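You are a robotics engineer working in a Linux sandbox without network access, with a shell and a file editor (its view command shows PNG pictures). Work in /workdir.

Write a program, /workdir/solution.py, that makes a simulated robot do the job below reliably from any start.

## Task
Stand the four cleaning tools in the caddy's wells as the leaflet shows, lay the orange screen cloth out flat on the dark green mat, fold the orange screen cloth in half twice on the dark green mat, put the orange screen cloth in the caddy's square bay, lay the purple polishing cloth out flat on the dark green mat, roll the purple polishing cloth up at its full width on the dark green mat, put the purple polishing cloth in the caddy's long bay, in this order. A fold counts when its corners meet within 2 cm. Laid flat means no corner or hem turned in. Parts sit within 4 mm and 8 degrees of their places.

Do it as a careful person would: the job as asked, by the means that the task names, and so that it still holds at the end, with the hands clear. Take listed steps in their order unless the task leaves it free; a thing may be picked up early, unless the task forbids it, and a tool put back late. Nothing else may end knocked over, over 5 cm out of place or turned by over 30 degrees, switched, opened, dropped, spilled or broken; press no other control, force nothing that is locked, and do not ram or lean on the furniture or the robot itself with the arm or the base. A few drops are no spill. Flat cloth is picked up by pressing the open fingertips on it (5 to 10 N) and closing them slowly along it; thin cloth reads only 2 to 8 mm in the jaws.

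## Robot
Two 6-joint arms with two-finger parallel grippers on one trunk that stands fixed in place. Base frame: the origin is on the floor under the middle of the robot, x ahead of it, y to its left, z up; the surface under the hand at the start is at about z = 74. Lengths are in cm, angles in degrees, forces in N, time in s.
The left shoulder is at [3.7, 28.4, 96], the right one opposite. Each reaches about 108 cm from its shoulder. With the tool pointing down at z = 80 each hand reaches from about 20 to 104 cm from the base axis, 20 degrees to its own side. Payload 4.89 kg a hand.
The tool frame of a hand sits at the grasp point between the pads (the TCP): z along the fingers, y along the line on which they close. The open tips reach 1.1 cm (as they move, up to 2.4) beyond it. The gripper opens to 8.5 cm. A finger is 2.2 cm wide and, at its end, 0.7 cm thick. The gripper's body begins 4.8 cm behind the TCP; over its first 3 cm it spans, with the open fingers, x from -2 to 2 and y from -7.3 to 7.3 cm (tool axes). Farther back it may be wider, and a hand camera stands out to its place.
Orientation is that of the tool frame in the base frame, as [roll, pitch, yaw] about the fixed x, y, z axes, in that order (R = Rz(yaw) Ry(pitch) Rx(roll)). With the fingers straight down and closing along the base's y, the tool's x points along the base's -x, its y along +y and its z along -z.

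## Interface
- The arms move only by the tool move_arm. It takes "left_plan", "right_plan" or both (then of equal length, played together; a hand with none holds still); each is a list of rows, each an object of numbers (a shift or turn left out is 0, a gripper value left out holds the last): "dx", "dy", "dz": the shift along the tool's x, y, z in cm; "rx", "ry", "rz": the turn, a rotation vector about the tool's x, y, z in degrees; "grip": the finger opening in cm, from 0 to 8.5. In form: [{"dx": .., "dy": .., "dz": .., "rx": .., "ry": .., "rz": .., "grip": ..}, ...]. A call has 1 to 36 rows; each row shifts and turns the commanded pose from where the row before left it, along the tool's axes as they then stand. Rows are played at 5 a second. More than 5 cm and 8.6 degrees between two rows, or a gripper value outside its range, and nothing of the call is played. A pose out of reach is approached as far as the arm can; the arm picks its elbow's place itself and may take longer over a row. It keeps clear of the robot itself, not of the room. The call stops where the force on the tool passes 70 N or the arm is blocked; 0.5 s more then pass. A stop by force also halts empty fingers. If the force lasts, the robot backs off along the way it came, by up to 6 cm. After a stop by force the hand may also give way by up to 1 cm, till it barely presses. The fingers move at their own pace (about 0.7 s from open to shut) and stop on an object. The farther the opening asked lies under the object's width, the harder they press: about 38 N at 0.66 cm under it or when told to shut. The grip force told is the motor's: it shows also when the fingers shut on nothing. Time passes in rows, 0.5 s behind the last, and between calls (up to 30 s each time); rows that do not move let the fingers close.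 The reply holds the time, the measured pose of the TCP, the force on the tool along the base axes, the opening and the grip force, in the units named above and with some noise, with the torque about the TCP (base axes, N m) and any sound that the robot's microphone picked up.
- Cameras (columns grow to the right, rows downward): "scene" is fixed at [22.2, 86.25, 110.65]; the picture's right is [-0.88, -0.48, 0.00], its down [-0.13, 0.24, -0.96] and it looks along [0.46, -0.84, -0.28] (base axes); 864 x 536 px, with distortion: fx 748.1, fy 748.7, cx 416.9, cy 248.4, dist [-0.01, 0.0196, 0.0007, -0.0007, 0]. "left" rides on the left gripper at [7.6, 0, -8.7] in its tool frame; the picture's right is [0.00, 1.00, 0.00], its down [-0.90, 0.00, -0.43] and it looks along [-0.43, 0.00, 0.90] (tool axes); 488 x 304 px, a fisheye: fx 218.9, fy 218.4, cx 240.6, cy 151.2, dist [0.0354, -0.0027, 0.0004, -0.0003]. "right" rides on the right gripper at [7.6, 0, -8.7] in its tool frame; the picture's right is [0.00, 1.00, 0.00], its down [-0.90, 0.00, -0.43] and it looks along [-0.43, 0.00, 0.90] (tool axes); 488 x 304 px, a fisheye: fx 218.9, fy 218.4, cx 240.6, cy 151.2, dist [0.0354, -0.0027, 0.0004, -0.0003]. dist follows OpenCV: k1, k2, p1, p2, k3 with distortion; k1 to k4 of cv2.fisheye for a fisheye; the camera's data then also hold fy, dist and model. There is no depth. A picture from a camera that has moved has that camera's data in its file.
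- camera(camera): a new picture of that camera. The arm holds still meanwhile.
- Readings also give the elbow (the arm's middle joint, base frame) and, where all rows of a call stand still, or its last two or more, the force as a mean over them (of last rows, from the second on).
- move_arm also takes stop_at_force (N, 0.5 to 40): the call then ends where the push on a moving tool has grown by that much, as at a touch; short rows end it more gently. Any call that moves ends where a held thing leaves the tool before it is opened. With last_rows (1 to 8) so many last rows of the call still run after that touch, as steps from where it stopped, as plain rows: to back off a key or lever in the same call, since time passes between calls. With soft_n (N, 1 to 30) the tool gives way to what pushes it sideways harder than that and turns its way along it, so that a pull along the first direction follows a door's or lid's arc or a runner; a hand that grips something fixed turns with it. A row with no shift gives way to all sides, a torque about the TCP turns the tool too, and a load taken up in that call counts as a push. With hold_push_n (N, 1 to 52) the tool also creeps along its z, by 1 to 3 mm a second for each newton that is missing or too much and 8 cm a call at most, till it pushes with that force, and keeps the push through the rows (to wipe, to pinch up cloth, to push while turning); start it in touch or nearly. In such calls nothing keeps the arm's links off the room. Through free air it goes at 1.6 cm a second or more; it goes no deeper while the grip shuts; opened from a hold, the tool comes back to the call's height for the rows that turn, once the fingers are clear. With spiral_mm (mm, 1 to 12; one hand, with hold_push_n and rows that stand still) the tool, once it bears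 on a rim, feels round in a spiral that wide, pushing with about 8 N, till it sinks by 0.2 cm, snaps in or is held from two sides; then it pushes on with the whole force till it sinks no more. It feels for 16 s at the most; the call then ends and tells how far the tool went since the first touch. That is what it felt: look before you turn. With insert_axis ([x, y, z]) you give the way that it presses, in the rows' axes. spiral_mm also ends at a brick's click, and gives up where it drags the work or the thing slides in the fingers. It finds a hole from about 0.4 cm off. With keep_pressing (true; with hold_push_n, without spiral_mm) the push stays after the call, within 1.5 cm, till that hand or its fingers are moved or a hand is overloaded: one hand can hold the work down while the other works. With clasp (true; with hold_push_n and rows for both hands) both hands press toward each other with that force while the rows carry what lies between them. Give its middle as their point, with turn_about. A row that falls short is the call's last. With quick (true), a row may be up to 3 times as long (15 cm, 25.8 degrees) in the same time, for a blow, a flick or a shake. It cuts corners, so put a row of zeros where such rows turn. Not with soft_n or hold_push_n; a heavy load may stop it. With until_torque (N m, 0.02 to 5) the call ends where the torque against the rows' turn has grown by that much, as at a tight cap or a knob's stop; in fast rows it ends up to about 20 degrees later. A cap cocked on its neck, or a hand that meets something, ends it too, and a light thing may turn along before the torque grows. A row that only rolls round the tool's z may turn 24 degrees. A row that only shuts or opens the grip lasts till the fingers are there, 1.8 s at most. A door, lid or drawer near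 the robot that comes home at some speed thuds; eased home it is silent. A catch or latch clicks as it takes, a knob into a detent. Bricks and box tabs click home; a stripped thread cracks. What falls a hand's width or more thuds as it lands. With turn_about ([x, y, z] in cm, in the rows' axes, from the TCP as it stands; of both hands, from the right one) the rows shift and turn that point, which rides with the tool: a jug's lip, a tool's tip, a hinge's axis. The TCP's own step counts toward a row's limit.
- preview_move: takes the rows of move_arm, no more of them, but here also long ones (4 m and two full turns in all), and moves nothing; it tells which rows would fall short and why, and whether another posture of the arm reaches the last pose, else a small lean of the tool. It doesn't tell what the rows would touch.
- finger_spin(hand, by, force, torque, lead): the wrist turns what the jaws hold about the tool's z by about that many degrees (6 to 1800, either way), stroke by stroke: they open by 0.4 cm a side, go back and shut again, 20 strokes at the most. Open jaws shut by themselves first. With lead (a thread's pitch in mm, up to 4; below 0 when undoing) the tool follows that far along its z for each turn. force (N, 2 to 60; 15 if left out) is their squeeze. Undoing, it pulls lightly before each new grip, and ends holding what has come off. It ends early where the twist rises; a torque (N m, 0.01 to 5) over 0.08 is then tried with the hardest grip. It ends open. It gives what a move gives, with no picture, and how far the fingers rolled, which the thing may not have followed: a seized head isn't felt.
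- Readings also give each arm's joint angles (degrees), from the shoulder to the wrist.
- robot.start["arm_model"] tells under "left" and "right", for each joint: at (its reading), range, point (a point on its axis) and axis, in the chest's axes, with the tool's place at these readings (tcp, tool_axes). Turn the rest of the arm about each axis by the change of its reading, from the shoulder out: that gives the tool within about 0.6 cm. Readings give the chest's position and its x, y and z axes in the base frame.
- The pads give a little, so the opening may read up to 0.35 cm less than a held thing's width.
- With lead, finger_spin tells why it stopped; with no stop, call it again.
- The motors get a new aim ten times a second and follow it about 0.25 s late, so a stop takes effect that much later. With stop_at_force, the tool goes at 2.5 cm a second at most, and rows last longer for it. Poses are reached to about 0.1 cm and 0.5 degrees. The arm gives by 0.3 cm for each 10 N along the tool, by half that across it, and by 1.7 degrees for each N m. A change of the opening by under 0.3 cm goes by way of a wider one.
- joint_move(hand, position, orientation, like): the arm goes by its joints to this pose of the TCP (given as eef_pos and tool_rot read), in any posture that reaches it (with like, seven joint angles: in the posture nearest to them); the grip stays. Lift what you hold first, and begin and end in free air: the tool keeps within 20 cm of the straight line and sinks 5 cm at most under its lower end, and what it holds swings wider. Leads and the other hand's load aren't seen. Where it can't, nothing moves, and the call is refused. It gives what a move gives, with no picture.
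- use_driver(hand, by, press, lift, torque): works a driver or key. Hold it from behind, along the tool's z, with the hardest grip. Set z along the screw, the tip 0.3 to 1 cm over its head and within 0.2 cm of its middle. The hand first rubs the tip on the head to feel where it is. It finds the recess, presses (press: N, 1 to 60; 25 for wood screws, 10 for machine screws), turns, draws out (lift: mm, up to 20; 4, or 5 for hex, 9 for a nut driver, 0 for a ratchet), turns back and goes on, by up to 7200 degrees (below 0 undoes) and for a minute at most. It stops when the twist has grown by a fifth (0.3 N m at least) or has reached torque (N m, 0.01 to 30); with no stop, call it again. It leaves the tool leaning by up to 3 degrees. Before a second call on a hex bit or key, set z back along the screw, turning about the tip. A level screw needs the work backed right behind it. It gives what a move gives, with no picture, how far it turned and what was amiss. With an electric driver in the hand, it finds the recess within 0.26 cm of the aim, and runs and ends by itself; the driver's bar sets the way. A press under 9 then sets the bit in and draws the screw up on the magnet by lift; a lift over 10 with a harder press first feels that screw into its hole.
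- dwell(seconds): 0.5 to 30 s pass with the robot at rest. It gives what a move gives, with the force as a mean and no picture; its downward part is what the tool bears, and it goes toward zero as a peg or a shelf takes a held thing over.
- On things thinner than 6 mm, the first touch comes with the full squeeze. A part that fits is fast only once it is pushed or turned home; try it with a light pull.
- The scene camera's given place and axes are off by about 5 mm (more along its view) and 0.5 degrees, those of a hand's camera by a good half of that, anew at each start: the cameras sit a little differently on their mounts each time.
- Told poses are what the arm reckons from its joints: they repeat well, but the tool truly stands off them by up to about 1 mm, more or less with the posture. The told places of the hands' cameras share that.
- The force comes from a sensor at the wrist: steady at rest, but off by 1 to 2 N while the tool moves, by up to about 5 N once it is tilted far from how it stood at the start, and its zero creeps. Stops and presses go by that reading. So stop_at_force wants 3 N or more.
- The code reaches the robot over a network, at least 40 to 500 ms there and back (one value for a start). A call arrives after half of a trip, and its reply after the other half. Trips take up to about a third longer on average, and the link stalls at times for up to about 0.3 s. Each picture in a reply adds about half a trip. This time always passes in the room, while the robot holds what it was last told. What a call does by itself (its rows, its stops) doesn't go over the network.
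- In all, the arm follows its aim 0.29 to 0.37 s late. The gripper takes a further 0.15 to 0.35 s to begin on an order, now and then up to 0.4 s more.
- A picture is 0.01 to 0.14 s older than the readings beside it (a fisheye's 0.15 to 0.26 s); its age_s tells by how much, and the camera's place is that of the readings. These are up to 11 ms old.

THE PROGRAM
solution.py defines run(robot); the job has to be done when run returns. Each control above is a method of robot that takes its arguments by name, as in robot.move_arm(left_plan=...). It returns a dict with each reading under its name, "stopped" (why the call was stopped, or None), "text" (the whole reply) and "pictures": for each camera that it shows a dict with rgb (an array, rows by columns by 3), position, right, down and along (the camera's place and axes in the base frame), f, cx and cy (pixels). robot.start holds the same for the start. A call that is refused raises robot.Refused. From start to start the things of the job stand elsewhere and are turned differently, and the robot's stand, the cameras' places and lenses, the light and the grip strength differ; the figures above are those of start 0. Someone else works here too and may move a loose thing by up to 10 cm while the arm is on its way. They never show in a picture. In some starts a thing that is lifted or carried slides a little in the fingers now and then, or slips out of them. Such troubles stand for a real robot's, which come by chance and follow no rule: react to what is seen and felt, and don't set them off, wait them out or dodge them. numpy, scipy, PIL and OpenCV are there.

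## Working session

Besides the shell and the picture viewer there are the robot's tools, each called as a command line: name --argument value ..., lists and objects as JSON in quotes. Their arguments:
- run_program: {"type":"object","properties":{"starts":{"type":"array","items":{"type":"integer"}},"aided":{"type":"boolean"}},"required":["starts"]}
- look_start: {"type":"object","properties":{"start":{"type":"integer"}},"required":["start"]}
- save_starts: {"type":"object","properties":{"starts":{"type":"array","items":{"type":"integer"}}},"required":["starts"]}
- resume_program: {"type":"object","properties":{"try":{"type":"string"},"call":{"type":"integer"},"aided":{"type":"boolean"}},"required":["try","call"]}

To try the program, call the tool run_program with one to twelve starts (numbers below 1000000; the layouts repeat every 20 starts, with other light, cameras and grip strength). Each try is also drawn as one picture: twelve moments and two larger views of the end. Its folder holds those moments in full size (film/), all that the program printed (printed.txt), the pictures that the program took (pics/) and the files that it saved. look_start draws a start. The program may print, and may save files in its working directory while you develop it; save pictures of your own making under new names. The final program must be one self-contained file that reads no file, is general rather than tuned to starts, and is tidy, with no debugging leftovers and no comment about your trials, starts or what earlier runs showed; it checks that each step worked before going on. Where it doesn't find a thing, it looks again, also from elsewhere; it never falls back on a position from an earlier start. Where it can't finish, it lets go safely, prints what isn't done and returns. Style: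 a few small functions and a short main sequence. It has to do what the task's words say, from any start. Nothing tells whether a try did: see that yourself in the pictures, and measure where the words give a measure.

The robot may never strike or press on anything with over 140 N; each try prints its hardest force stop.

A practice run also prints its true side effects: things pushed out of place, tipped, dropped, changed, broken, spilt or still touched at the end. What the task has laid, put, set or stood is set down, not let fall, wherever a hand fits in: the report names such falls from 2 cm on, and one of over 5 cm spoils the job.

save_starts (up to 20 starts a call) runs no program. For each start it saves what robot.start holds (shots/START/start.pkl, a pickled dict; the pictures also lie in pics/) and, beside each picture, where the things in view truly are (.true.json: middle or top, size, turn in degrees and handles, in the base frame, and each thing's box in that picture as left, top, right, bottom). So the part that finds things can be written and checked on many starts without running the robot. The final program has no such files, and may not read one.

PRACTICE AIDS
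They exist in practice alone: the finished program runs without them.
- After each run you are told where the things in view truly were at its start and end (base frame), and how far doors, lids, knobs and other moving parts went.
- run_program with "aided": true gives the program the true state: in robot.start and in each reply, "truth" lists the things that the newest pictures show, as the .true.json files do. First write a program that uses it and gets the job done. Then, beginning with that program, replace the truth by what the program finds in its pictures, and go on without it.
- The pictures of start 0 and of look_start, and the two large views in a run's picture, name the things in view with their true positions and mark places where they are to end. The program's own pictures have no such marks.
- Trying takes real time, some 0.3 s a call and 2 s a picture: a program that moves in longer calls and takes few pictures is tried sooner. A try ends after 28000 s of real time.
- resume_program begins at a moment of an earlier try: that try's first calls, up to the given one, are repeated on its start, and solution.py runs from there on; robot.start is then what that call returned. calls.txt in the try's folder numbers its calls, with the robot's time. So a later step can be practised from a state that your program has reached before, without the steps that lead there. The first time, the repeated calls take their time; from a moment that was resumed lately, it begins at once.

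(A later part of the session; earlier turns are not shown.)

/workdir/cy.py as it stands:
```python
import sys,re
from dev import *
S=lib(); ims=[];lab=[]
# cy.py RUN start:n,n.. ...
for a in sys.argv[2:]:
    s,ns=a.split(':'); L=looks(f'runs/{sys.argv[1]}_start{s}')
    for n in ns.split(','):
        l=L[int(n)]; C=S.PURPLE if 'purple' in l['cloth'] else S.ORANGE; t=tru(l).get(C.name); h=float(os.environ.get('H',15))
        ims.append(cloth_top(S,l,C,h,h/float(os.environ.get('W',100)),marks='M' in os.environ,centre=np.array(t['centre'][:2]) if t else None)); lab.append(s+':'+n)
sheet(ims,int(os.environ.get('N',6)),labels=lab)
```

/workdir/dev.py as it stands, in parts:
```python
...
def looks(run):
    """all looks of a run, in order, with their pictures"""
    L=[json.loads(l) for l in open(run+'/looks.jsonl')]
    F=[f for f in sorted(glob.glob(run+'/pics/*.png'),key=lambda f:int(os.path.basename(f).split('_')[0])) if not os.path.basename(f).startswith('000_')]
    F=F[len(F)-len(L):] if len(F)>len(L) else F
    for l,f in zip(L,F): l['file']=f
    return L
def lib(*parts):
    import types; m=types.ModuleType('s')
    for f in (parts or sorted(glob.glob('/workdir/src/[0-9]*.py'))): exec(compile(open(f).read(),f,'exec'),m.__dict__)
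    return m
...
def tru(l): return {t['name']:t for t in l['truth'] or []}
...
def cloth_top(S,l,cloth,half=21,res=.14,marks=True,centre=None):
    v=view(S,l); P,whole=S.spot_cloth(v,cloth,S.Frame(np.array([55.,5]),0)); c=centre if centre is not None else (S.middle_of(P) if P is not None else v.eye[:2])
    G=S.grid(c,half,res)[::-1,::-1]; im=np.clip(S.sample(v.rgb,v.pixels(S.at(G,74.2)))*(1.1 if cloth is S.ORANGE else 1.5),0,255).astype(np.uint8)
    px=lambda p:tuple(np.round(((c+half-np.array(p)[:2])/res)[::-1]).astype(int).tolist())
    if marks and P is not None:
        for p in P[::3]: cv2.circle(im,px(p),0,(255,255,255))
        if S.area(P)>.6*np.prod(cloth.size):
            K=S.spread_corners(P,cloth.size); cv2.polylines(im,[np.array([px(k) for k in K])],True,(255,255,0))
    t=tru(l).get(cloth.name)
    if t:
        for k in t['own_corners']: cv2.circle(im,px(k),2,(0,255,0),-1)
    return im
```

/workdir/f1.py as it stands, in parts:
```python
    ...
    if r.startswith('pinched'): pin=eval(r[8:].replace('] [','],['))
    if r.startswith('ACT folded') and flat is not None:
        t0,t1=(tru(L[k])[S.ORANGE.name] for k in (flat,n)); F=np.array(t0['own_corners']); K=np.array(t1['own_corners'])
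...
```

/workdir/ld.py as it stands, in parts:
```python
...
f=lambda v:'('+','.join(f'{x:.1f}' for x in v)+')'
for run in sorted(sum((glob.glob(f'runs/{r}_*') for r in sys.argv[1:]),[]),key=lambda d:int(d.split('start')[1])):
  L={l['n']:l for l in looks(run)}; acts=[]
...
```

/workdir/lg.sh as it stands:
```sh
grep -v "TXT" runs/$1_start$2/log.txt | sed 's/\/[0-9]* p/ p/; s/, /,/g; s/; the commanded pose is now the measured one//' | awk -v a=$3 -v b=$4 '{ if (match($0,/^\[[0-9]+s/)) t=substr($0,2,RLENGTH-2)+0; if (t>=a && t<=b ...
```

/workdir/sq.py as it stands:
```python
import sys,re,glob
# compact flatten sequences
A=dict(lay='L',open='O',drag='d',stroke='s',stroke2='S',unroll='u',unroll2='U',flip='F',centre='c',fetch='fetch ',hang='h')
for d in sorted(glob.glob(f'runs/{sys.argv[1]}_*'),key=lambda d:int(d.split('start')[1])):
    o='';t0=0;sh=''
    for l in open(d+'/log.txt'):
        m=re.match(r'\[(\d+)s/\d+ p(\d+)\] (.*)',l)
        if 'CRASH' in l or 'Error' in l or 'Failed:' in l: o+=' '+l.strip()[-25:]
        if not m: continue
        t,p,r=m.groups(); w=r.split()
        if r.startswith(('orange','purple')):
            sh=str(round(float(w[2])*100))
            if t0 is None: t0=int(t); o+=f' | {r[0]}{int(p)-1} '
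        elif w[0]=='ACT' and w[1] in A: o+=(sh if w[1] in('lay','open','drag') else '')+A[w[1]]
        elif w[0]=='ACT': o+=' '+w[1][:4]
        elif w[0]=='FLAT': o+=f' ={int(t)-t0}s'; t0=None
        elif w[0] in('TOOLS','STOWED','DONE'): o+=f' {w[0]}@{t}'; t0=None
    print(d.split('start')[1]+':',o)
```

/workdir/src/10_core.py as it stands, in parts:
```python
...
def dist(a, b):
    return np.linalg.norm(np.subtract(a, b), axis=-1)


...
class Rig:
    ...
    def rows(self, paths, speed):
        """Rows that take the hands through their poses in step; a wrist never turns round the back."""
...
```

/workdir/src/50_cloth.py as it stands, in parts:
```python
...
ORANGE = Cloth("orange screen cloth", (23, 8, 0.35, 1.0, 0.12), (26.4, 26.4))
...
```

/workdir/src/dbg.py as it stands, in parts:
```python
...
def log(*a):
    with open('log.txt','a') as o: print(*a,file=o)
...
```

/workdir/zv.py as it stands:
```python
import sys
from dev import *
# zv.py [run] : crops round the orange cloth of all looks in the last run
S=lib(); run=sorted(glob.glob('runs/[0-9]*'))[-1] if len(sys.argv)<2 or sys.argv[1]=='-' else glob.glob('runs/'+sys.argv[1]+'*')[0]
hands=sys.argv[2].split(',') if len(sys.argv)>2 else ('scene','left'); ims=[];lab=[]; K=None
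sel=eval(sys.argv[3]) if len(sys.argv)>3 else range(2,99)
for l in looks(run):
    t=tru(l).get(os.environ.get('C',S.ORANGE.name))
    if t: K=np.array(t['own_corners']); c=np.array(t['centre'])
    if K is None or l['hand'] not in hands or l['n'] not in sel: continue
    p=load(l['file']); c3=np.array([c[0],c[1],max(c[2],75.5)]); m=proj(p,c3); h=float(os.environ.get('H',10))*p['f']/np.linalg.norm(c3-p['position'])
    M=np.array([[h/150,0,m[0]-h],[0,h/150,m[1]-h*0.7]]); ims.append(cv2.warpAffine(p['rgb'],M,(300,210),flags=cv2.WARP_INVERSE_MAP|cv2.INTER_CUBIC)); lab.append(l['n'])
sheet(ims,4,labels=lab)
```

```bash
cd /workdir && cat > pf.py <<'E'
import sys,re
from dev import *
S=lib(); rows=[]
for run in sorted(sum((glob.glob(f'runs/{r}_*') for r in sys.argv[1:]),[])):
  L={l['n']:l for l in looks(run)}; h={}
  for line in open(run+'/log.txt'):
    m=re.match(r'\[(\d+)s/\d+ p(\d+)\] (.*)',line)
    if not m: continue
    n=int(m[2])-1; r=m[3]
    if r.startswith(('ACT drawn','ACT folded','ACT bay')):
        v=[eval(x) for x in re.findall(r'\[[^\]]*,[^\]]*\]',r)]; h={}
        if len(v)>=2: ext,g=v[-2:]
    if r.startswith('FEEL'): h[float(r.split()[1])]=eval(r[r.index('['):])[2]
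    if r.startswith('FELT'):
        K=np.array(tru(L[n])[S.ORANGE.name]['own_corners']); bay=L[n]['hand']=='right'
        rows.append([int(run.split('start')[1]),n,bay,S.dist(K[:,None,:2],K[:,:2]).max(),S.dist(K[:,None],K).max(),*ext,max(g),*[h.get(d,np.nan)-.4*bay for d in (4.5,2.4,1.5,.9,-2)]])
R=np.array(sorted(rows,key=lambda r:r[3])); np.save('pf.npy',R)
for r in R:
    if r[3]<3.05: print(f'{r[0]:.0f}:{r[1]:.0f}','bay' if r[2] else 'mat',*[f'{x:.1f}' for x in r[3:8]],'|',*[f'{x:.2f}' for x in r[8:]],'| bare',f'{(r[10]+r[11])/2-r[12]:.3f}','clip',f'{(r[10]+r[11])/2-np.clip(r[8],.4,.48):.3f}')
E
python3 pf.py 057
```

```text
56:47 mat 0.9 1.3 13.8 13.6 0.7 | 0.42 0.49 0.40 0.37 -0.01 | bare 0.395 clip -0.035
40:48 mat 0.9 0.9 13.9 13.8 0.7 | 0.42 0.45 0.42 0.35 0.00 | bare 0.385 clip -0.035
52:75 mat 1.2 1.6 14.0 13.5 0.6 | 0.58 0.49 0.45 0.38 -0.01 | bare 0.425 clip -0.065
52:52 mat 1.3 1.5 13.9 13.5 0.6 | 0.44 0.47 0.42 0.33 0.01 | bare 0.365 clip -0.065
55:49 mat 1.6 1.9 14.6 14.4 1.8 | 0.42 0.33 0.25 0.14 0.36 | bare -0.165 clip -0.225
49:80 mat 1.7 1.7 13.8 13.7 0.8 | 0.51 0.50 0.47 0.38 0.02 | bare 0.405 clip -0.055
55:72 mat 1.7 1.8 13.8 13.8 0.7 | 0.42 0.41 0.36 0.23 -0.05 | bare 0.345 clip -0.125
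51:74 mat 1.7 1.8 13.7 13.8 0.7 | 0.45 0.46 0.40 0.35 0.00 | bare 0.375 clip -0.075
59:101 mat 1.8 2.2 14.1 13.7 0.8 | 0.41 0.45 0.38 0.30 -0.03 | bare 0.370 clip -0.070
56:77 mat 1.9 1.9 13.9 13.7 0.6 | 0.40 0.47 0.43 0.36 -0.01 | bare 0.405 clip -0.005
51:53 mat 2.1 2.1 14.1 14.0 1.8 | 0.55 0.40 0.24 0.18 0.00 | bare 0.210 clip -0.270
59:74 mat 2.2 2.5 13.8 13.5 0.8 | 0.43 0.48 0.39 0.24 -0.03 | bare 0.345 clip -0.115
49:86 bay 2.2 2.2 13.2 13.8 1.2 | 0.46 0.48 0.40 0.23 nan | bare nan clip -0.145
55:52 mat 2.3 2.3 14.4 14.4 1.9 | 0.43 0.32 0.24 0.18 0.37 | bare -0.160 clip -0.220
52:78 mat 2.3 2.5 14.6 13.9 1.0 | 0.44 0.43 0.33 0.25 0.00 | bare 0.290 clip -0.150
52:82 mat 2.3 2.3 14.5 13.8 0.9 | 0.45 0.47 0.34 0.21 -0.01 | bare 0.285 clip -0.175
51:56 mat 2.3 2.3 13.9 14.1 1.8 | 0.55 0.39 0.29 0.17 -0.01 | bare 0.240 clip -0.250
56:106 mat 2.4 2.4 13.9 13.6 0.7 | 0.45 0.48 0.37 0.18 0.00 | bare 0.275 clip -0.175
51:111 mat 2.4 2.6 14.4 14.4 1.7 | 0.46 0.39 0.22 0.15 0.00 | bare 0.185 clip -0.275
51:108 mat 2.4 2.7 14.3 14.2 1.4 | 0.45 0.43 0.23 0.16 0.00 | bare 0.195 clip -0.255
51:102 mat 2.5 2.7 14.3 14.1 1.3 | 0.45 0.31 0.19 0.15 0.00 | bare 0.170 clip -0.280
49:50 mat 2.6 2.6 13.8 13.9 1.0 | 0.49 0.51 0.41 0.36 0.06 | bare 0.325 clip -0.095
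56:83 bay 2.6 2.6 14.2 13.7 1.2 | 0.49 0.46 0.34 2.01 nan | bare nan clip 0.695
59:50 mat 2.7 2.7 14.5 13.5 1.0 | 1.37 0.37 0.30 0.24 -0.01 | bare 0.280 clip -0.210
45:49 mat 2.7 2.9 14.3 13.9 1.3 | 0.59 0.52 0.42 0.33 0.00 | bare 0.375 clip -0.105
51:105 mat 2.7 2.9 14.3 14.4 1.4 | 0.46 0.37 0.26 0.17 0.01 | bare 0.205 clip -0.245
54:114 mat 2.9 2.9 14.6 13.9 1.5 | 0.52 0.37 0.24 0.05 0.05 | bare 0.095 clip -0.335
40:85 mat 3.0 3.0 14.1 14.2 1.5 | 0.45 0.48 0.31 0.13 0.00 | bare 0.220 clip -0.230
```

```bash
cd /workdir && sh lg.sh 057 49 1500 1900 | grep -v "SNAP flip" | tail -14; python3 - <<'E'
from dev import *
L=looks('runs/057_start49'); print(len(L))
E
C="purple polishing cloth" H=17 python3 zv.py 057_start49 scene,left,right "range(126,150)"
```

```text
[1669s p124] ends [9.84,11.56] [65.84,68.37]
[1683s p124] pinched [0.59,0.92] [0.45,0.3]
[1698s p127] ends [8.47,6.62] [64.63,66.9]
[1708s p127] pinched [0.89,0.76] [0.34,0.41]
[1722s p130] ends [7.19,7.43] [66.12,69.36]
   STOP 1730.5 stopped in row 12 (left hand): the held thing left the tool
[1738s p130] pinched [1.32,1.29] [0.09,0.02]
[1750s p131] ACT rolled [7.04,26.26]
[1776s p132] pinched [0.82] [0.03]
[1784s p133] SNAP over [[72.0,-21.4,91.9],[73.9,-27.3,112.0],[73.8,-26.7,115.4],[70.9,-22.9,96.2]] 116.4 [8.51,0.82]
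[1797s p134] SNAP set [[73.5,-23.7,74.5],[84.6,-42.7,74.5],[88.3,-43.1,75.9],[74.4,-26.9,74.9]] 78.0 [8.51,5.05]
[1801s p135] ACT bay [4.02,14.27] [7.92,24.65] [1.7,0.06,0.62,0.95] TF [0.9 1.6 1.9 2.  2.  2.2] top 2.3
[1801s p135] STOWED
[1801s p135] DONE
135
```

View /workdir/v/a.png

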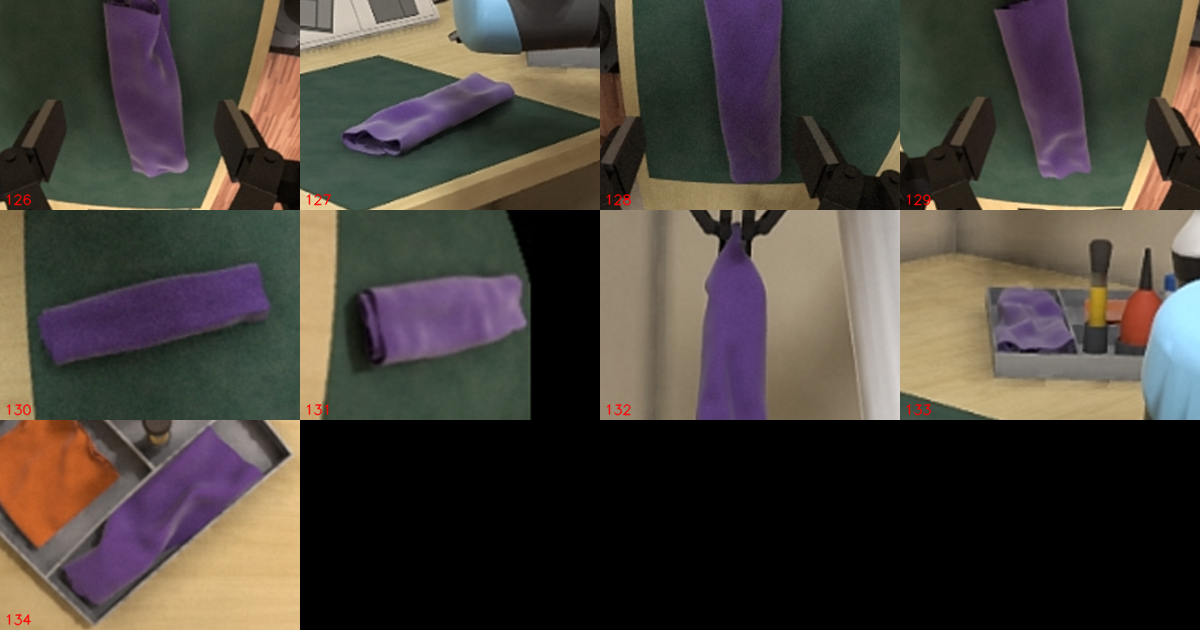

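```bash
cd /workdir && cat runs/048_*/log.txt runs/057_*/log.txt | grep "ACT folded" | python3 -c "
import sys,re
R=[]
for l in sys.stdin:
    e,g=[eval(x) for x in re.findall(r'\[[^\]]*,[^\]]*\]',l)][:2]; t=[float(x) for x in re.search(r'TF \[(.*)\]',l)[1].split()]
    if e[1]>20 and e[0]<20: R.append((max(g),round(e[1],1),t[1]))
print(*[f'{a:.2f}/{b}:{c}' for a,b,c in sorted(R)])"; grep -n "PATIENCE" src/*.py | head -3; sed -n 1,30p src/10_core.py; grep -n "def travel" -A14 src/*.py | cut -d- -f3- | head -40
```

```text
0.40/26.8:2.0 0.50/27.0:1.9 0.51/27.2:2.1 0.54/27.3:2.6 0.57/26.9:0.6 0.59/27.3:0.9 0.60/27.2:1.2 0.61/27.4:1.4 0.62/26.9:1.7 0.62/27.1:2.2 0.64/27.2:0.9 0.73/27.1:0.6 0.73/27.2:1.5 0.74/26.9:1.6 0.74/27.3:2.0 0.76/27.0:1.9 0.76/27.1:0.3 0.76/27.2:2.2 0.77/27.4:0.9 0.79/27.2:1.3 0.83/26.9:2.6 0.83/27.1:2.0 0.90/26.8:0.9 0.95/27.2:1.6 0.95/27.6:2.0 0.96/26.8:1.4 1.01/27.4:1.7 1.02/27.4:1.7 1.05/27.3:1.4 1.06/27.1:1.2 1.07/27.4:3.2 1.22/27.6:2.4 1.24/27.1:0.9 1.27/28.0:2.1 1.28/27.5:2.6 1.30/26.9:5.5 1.35/27.8:2.4 1.36/27.6:2.6 1.47/27.5:2.2 1.53/27.7:2.4 1.56/28.1:3.1 2.01/28.0:3.6 2.06/28.3:2.2 2.82/27.5:4.2 3.13/26.7:3.4
src/10_core.py:23:PATIENCE = 4000              # seconds after which a cloth that will not lie flat is given up
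src/60_flat.py:324:    while rig.state["clock"] < PATIENCE:
src/main_f.py:1:PATIENCE=1500
"""Packs the cleaning caddy: four tools in their wells, one cloth folded, one rolled.

Lengths are in cm and angles in degrees, in the robot's base frame unless said otherwise.
"""
from collections import namedtuple
from itertools import permutations

import cv2
import numpy as np
from scipy import ndimage
from scipy.optimize import least_squares
from scipy.spatial.transform import Rotation

HANDS = ("left", "right")
SIDE = {"left": 1, "right": -1}
BASE = {"left": (6.0, 42.0), "right": (6.0, -42.0)}      # where each arm's first axis stands
TABLE = 74.0
TRAVEL = TABLE + 22          # a height of the TCP that clears all that stands on the table
TO_WALL = 76.0               # from the mat's middle to the wall on the right
ROOM = {"wall": -np.inf}     # that wall's y, once the mat is found
OPEN = 8.5
UP = np.array([0.0, 0.0, 1.0])
PATIENCE = 4000              # seconds after which a cloth that will not lie flat is given up
CHANCE = np.random.default_rng(0)           # varies repeated tries


class Failed(Exception):
    """A step could not be done."""


src/40_tools.py:34:def travel(rig, goals, height=TRAVEL):
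    """Takes hands up, across and down to their poses."""
    paths = {}
    for hand, goal in goals.items():
        start = rig.pos(hand)
        paths[hand] = [Pose(at(start, max(start[2], height))),
                       Pose(at(goal.pos, max(goal.pos[2], height)), goal.rot, goal.grip), Pose(goal.pos)]
    return rig.move(paths)


def resting(hand, mat):
    return Pose(at(mat.centre + [-8, 42 * SIDE[hand]], TABLE + 30), facing(), OPEN)


def look_from(rig, hand, xy, height, yaw=0.0, lean=10.0):
```

```bash
cd /workdir && sh lg.sh 057 53 540 1400 | grep -A1 "orange" | grep -v "^--" | paste - - | sed 's/orange //; s/T .*ACT//; s/\[[0-9]*s //' | tr '\n' ';' | cut -c1-1500; W=95 H=18 N=8 python3 cy.py 057 53:50,53,55,56,58,59,63,65,66,71,73,74,77,81,83,86
```

```text
p52] [14.1] 0.5 0  lay;p54] [7.6] 0.6 0  lay;p56] [2.5] 0.94 0  drag;p57] [2.3] 0.94 0  stroke2;p58] [2.2] 0.93 0  stroke2;p59] [2.3] 0.93 0  unroll2;p60] [2.1] 0.94 0  stroke2;p61] [2.3] 0.93 0  stroke2;p62] [2.3] 0.92 0  unroll2;p63] [2.2] 0.93 0  stroke2;p64] [2.2] 0.93 0  lay;p66] [5.7] 0.89 0  drag;p67] [4.7] 0.93 0  stroke;p68] [3.0] 0.92 0  stroke2;p69] [4.2] 0.92 0  unroll;p70] [4.3] 0.91 0  stroke;p71] [3.5] 0.91 0  stroke2;p72] [4.4] 0.89 0  lay;p74] [3.0] 0.92 0  drag;p75] [3.0] 0.93 0  stroke2;p76] [2.7] 0.93 0  stroke2;p77] [2.6] 0.93 0  unroll2;p78] [2.5] 0.93 0  stroke2;p79] [2.4] 0.93 0  stroke2;p80] [2.5] 0.93 0  unroll2;p81] [2.3] 0.93 0  stroke2;p82] [2.4] 0.93 0  lay;p84] [1.6] 0.99 0  stroke;p85] [1.0] 0.99 0  stroke;p86] [0.7] 0.99 0  centre;p87] [0.8] 1.01 0 T [25.8 24.8 25.8 26.7] top 1.7 open 0.98	[1392s p87] FLAT;
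```

View /workdir/v/a.png

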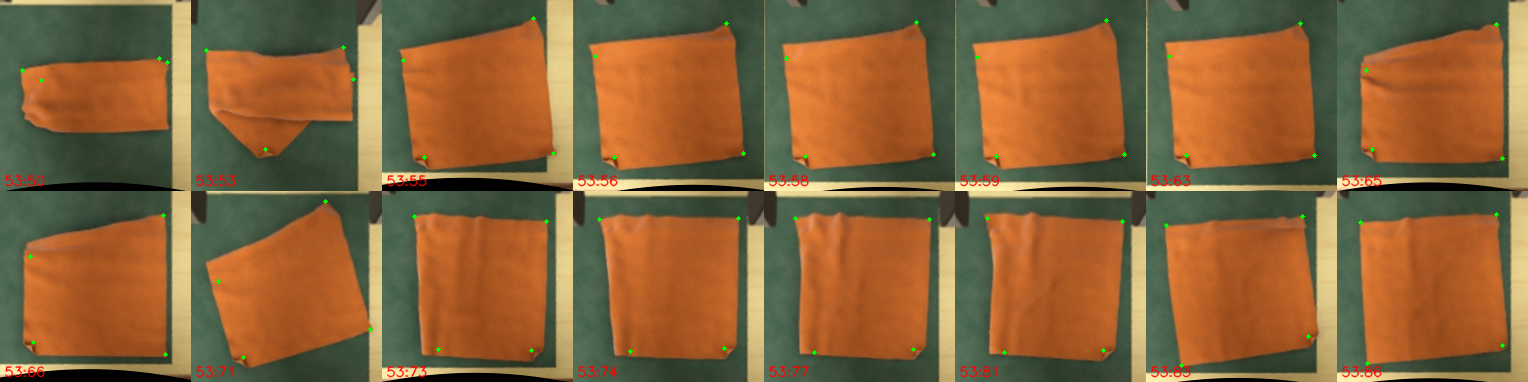

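```bash
cd /workdir && python3 sq.py 048 | sed 's/ fold//g; s/ bay//g; s/TOOLS@[0-9]*//; s/cloth would.*//'; python3 - <<'E'
import re,glob
for d in sorted(glob.glob('runs/048_*')+glob.glob('runs/057_*')):
    seq=[]
    for l in open(d+'/log.txt'):
        m=re.match(r'\[(\d+)s/\d+ p(\d+)\] (.*)',l)
        if not m: continue
        w=m[3].split()
        if w[0] in('orange','purple'): cur=f"{w[1][1:-1]}/{round(float(w[2])*100)}"
        elif w[0]=='FLAT' or w[0]=='ACT' and w[1] in('lay','flip','open'):
            if len(seq)>=4: print(d[5:],m[2],' '.join(seq),cur,w[-1])
            seq=[]
        elif w[0]=='ACT' and w[1][:4] in('drag','stro','unro'): seq.append(cur+(w[1][0].upper() if '2' in w[1] else w[1][0]))
E
```

```text
21:   | o35 17Ohh49L46L46L46Ohhh27Ohh48L96dss =585s | p75 29O29Ohh44L51L52L59O60L60L60L60Oh52L73L  
22:   | o35 31Oh53L97ds =143s | o54 fetch 25Oh47L47L79L98d =272s | o77 fetch 21Ohhh41L61L91ds35Oh53L86Lss  
23:   | o35 20Ohh49L88d =162s | p55 30Ohh56L =166s roll STOWED@974 4s/1745 p102] Failed: END
24:   | o35 26Oh47L74L95d =178s | o55 fetch 16Ohhh39L58L94ds =295s | o81 fetch 26Ohh45L82L92dssussusF80L97d  
26:   | o35 23Oh49L44L93d =182s | o55 fetch 23Ohh52L85L =232s | o75 fetch 22Ohh47L83L95d =255s 77s/2028 p99] Failed: END
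27:   | o39 28Oh47L88dss =179s | o59 fetch 21Ohh34Ohhh42L82L21Ohh46L94ds =556s 2s/1999 p100] Failed: END
28:   | o35 22Oh26Ohh47L78L93dssuS83L84L =453s | o67 fetch 17Ohh35O24Oh32Ohhh48L =420s 8s/2209 p100] Failed: END
29:   | o35 27Oh43L89dssussusF89dS =357s | o64 fetch 21Ohhh35L33Ohhh30Ohhh27Ohh44L45L91d =679s 3s/2529 p112] Failed: END
30:   | o35 25O29Oh42L74L91d =182s | p54 33Oh55Ls =159s roll shing cloth was not found
33:   | o35 20Ohh20Ohh29Ohhh35L79L91dssu =555s | p73 28Ohh53L86L =213s roll STOWED@1397 7s/2344 p111] Failed: END
34:   | o35 20Ohh51L84L98d =229s | o57 fetch 23Ohhh24Ohh53L93dss =367s | o87 fetch 20Oh49L83L88dssus =283s 4s/2438 p112] Failed: END
37:   | o35 28Oh47L74L97dss =260s | p58 37Ohh62L =213s roll | p92 fetch fetch 18Ohhh51L66L  
048_start24 101 2.6/92d 1.1/98s 1.4/97s 1.8/97u 1.3/97s 1.5/97s 1.7/97u 1.5/97s 1.7/97 flip
048_start28 55 2.4/93d 2.2/95s 2.0/93s 1.8/93u 2.3/91S 3.6/83 lay
048_start29 50 4.9/89d 4.3/93s 4.3/93s 4.3/93u 4.0/94s 4.1/94s 4.1/94u 3.7/95s 4.2/94 flip
048_start33 63 3.0/91d 1.6/95s 1.4/95s 1.5/95u 1.1/96 FLAT
048_start34 102 4.3/88d 1.6/97s 1.5/98s 1.2/98u 1.2/99s 1.2/99 FLAT
057_start42 56 4.3/92d 3.0/97s 2.1/97s 2.4/97u 2.7/98s 2.5/97s 2.9/97u 3.4/98s 4.2/98 flip
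057_start49 76 2.2/93d 2.2/93s 1.3/96s 1.3/96u 1.0/98 FLAT
057_start51 70 2.7/92d 1.4/95s 1.3/95s 1.1/95u 0.8/99 FLAT
057_start52 99 4.4/87d 3.3/93s 3.3/93s 2.4/94u 2.2/94s 2.6/94s 2.5/95u 1.9/95s 2.1/95 flip
057_start53 64 2.5/94d 2.3/94S 2.2/93S 2.3/93U 2.1/94S 2.3/93S 2.3/92U 2.2/93S 2.2/93 lay
057_start53 72 5.7/89d 4.7/93s 3.0/92S 4.2/92u 4.3/91s 3.5/91S 4.4/89 lay
057_start53 82 3.0/92d 3.0/93S 2.7/93S 2.6/93U 2.5/93S 2.4/93S 2.5/93U 2.3/93S 2.4/93 lay
057_start55 104 3.6/92d 2.4/96s 2.0/98s 2.0/99u 1.8/100s 1.7/99s 1.8/99u 2.1/100s 1.7/99 flip
```

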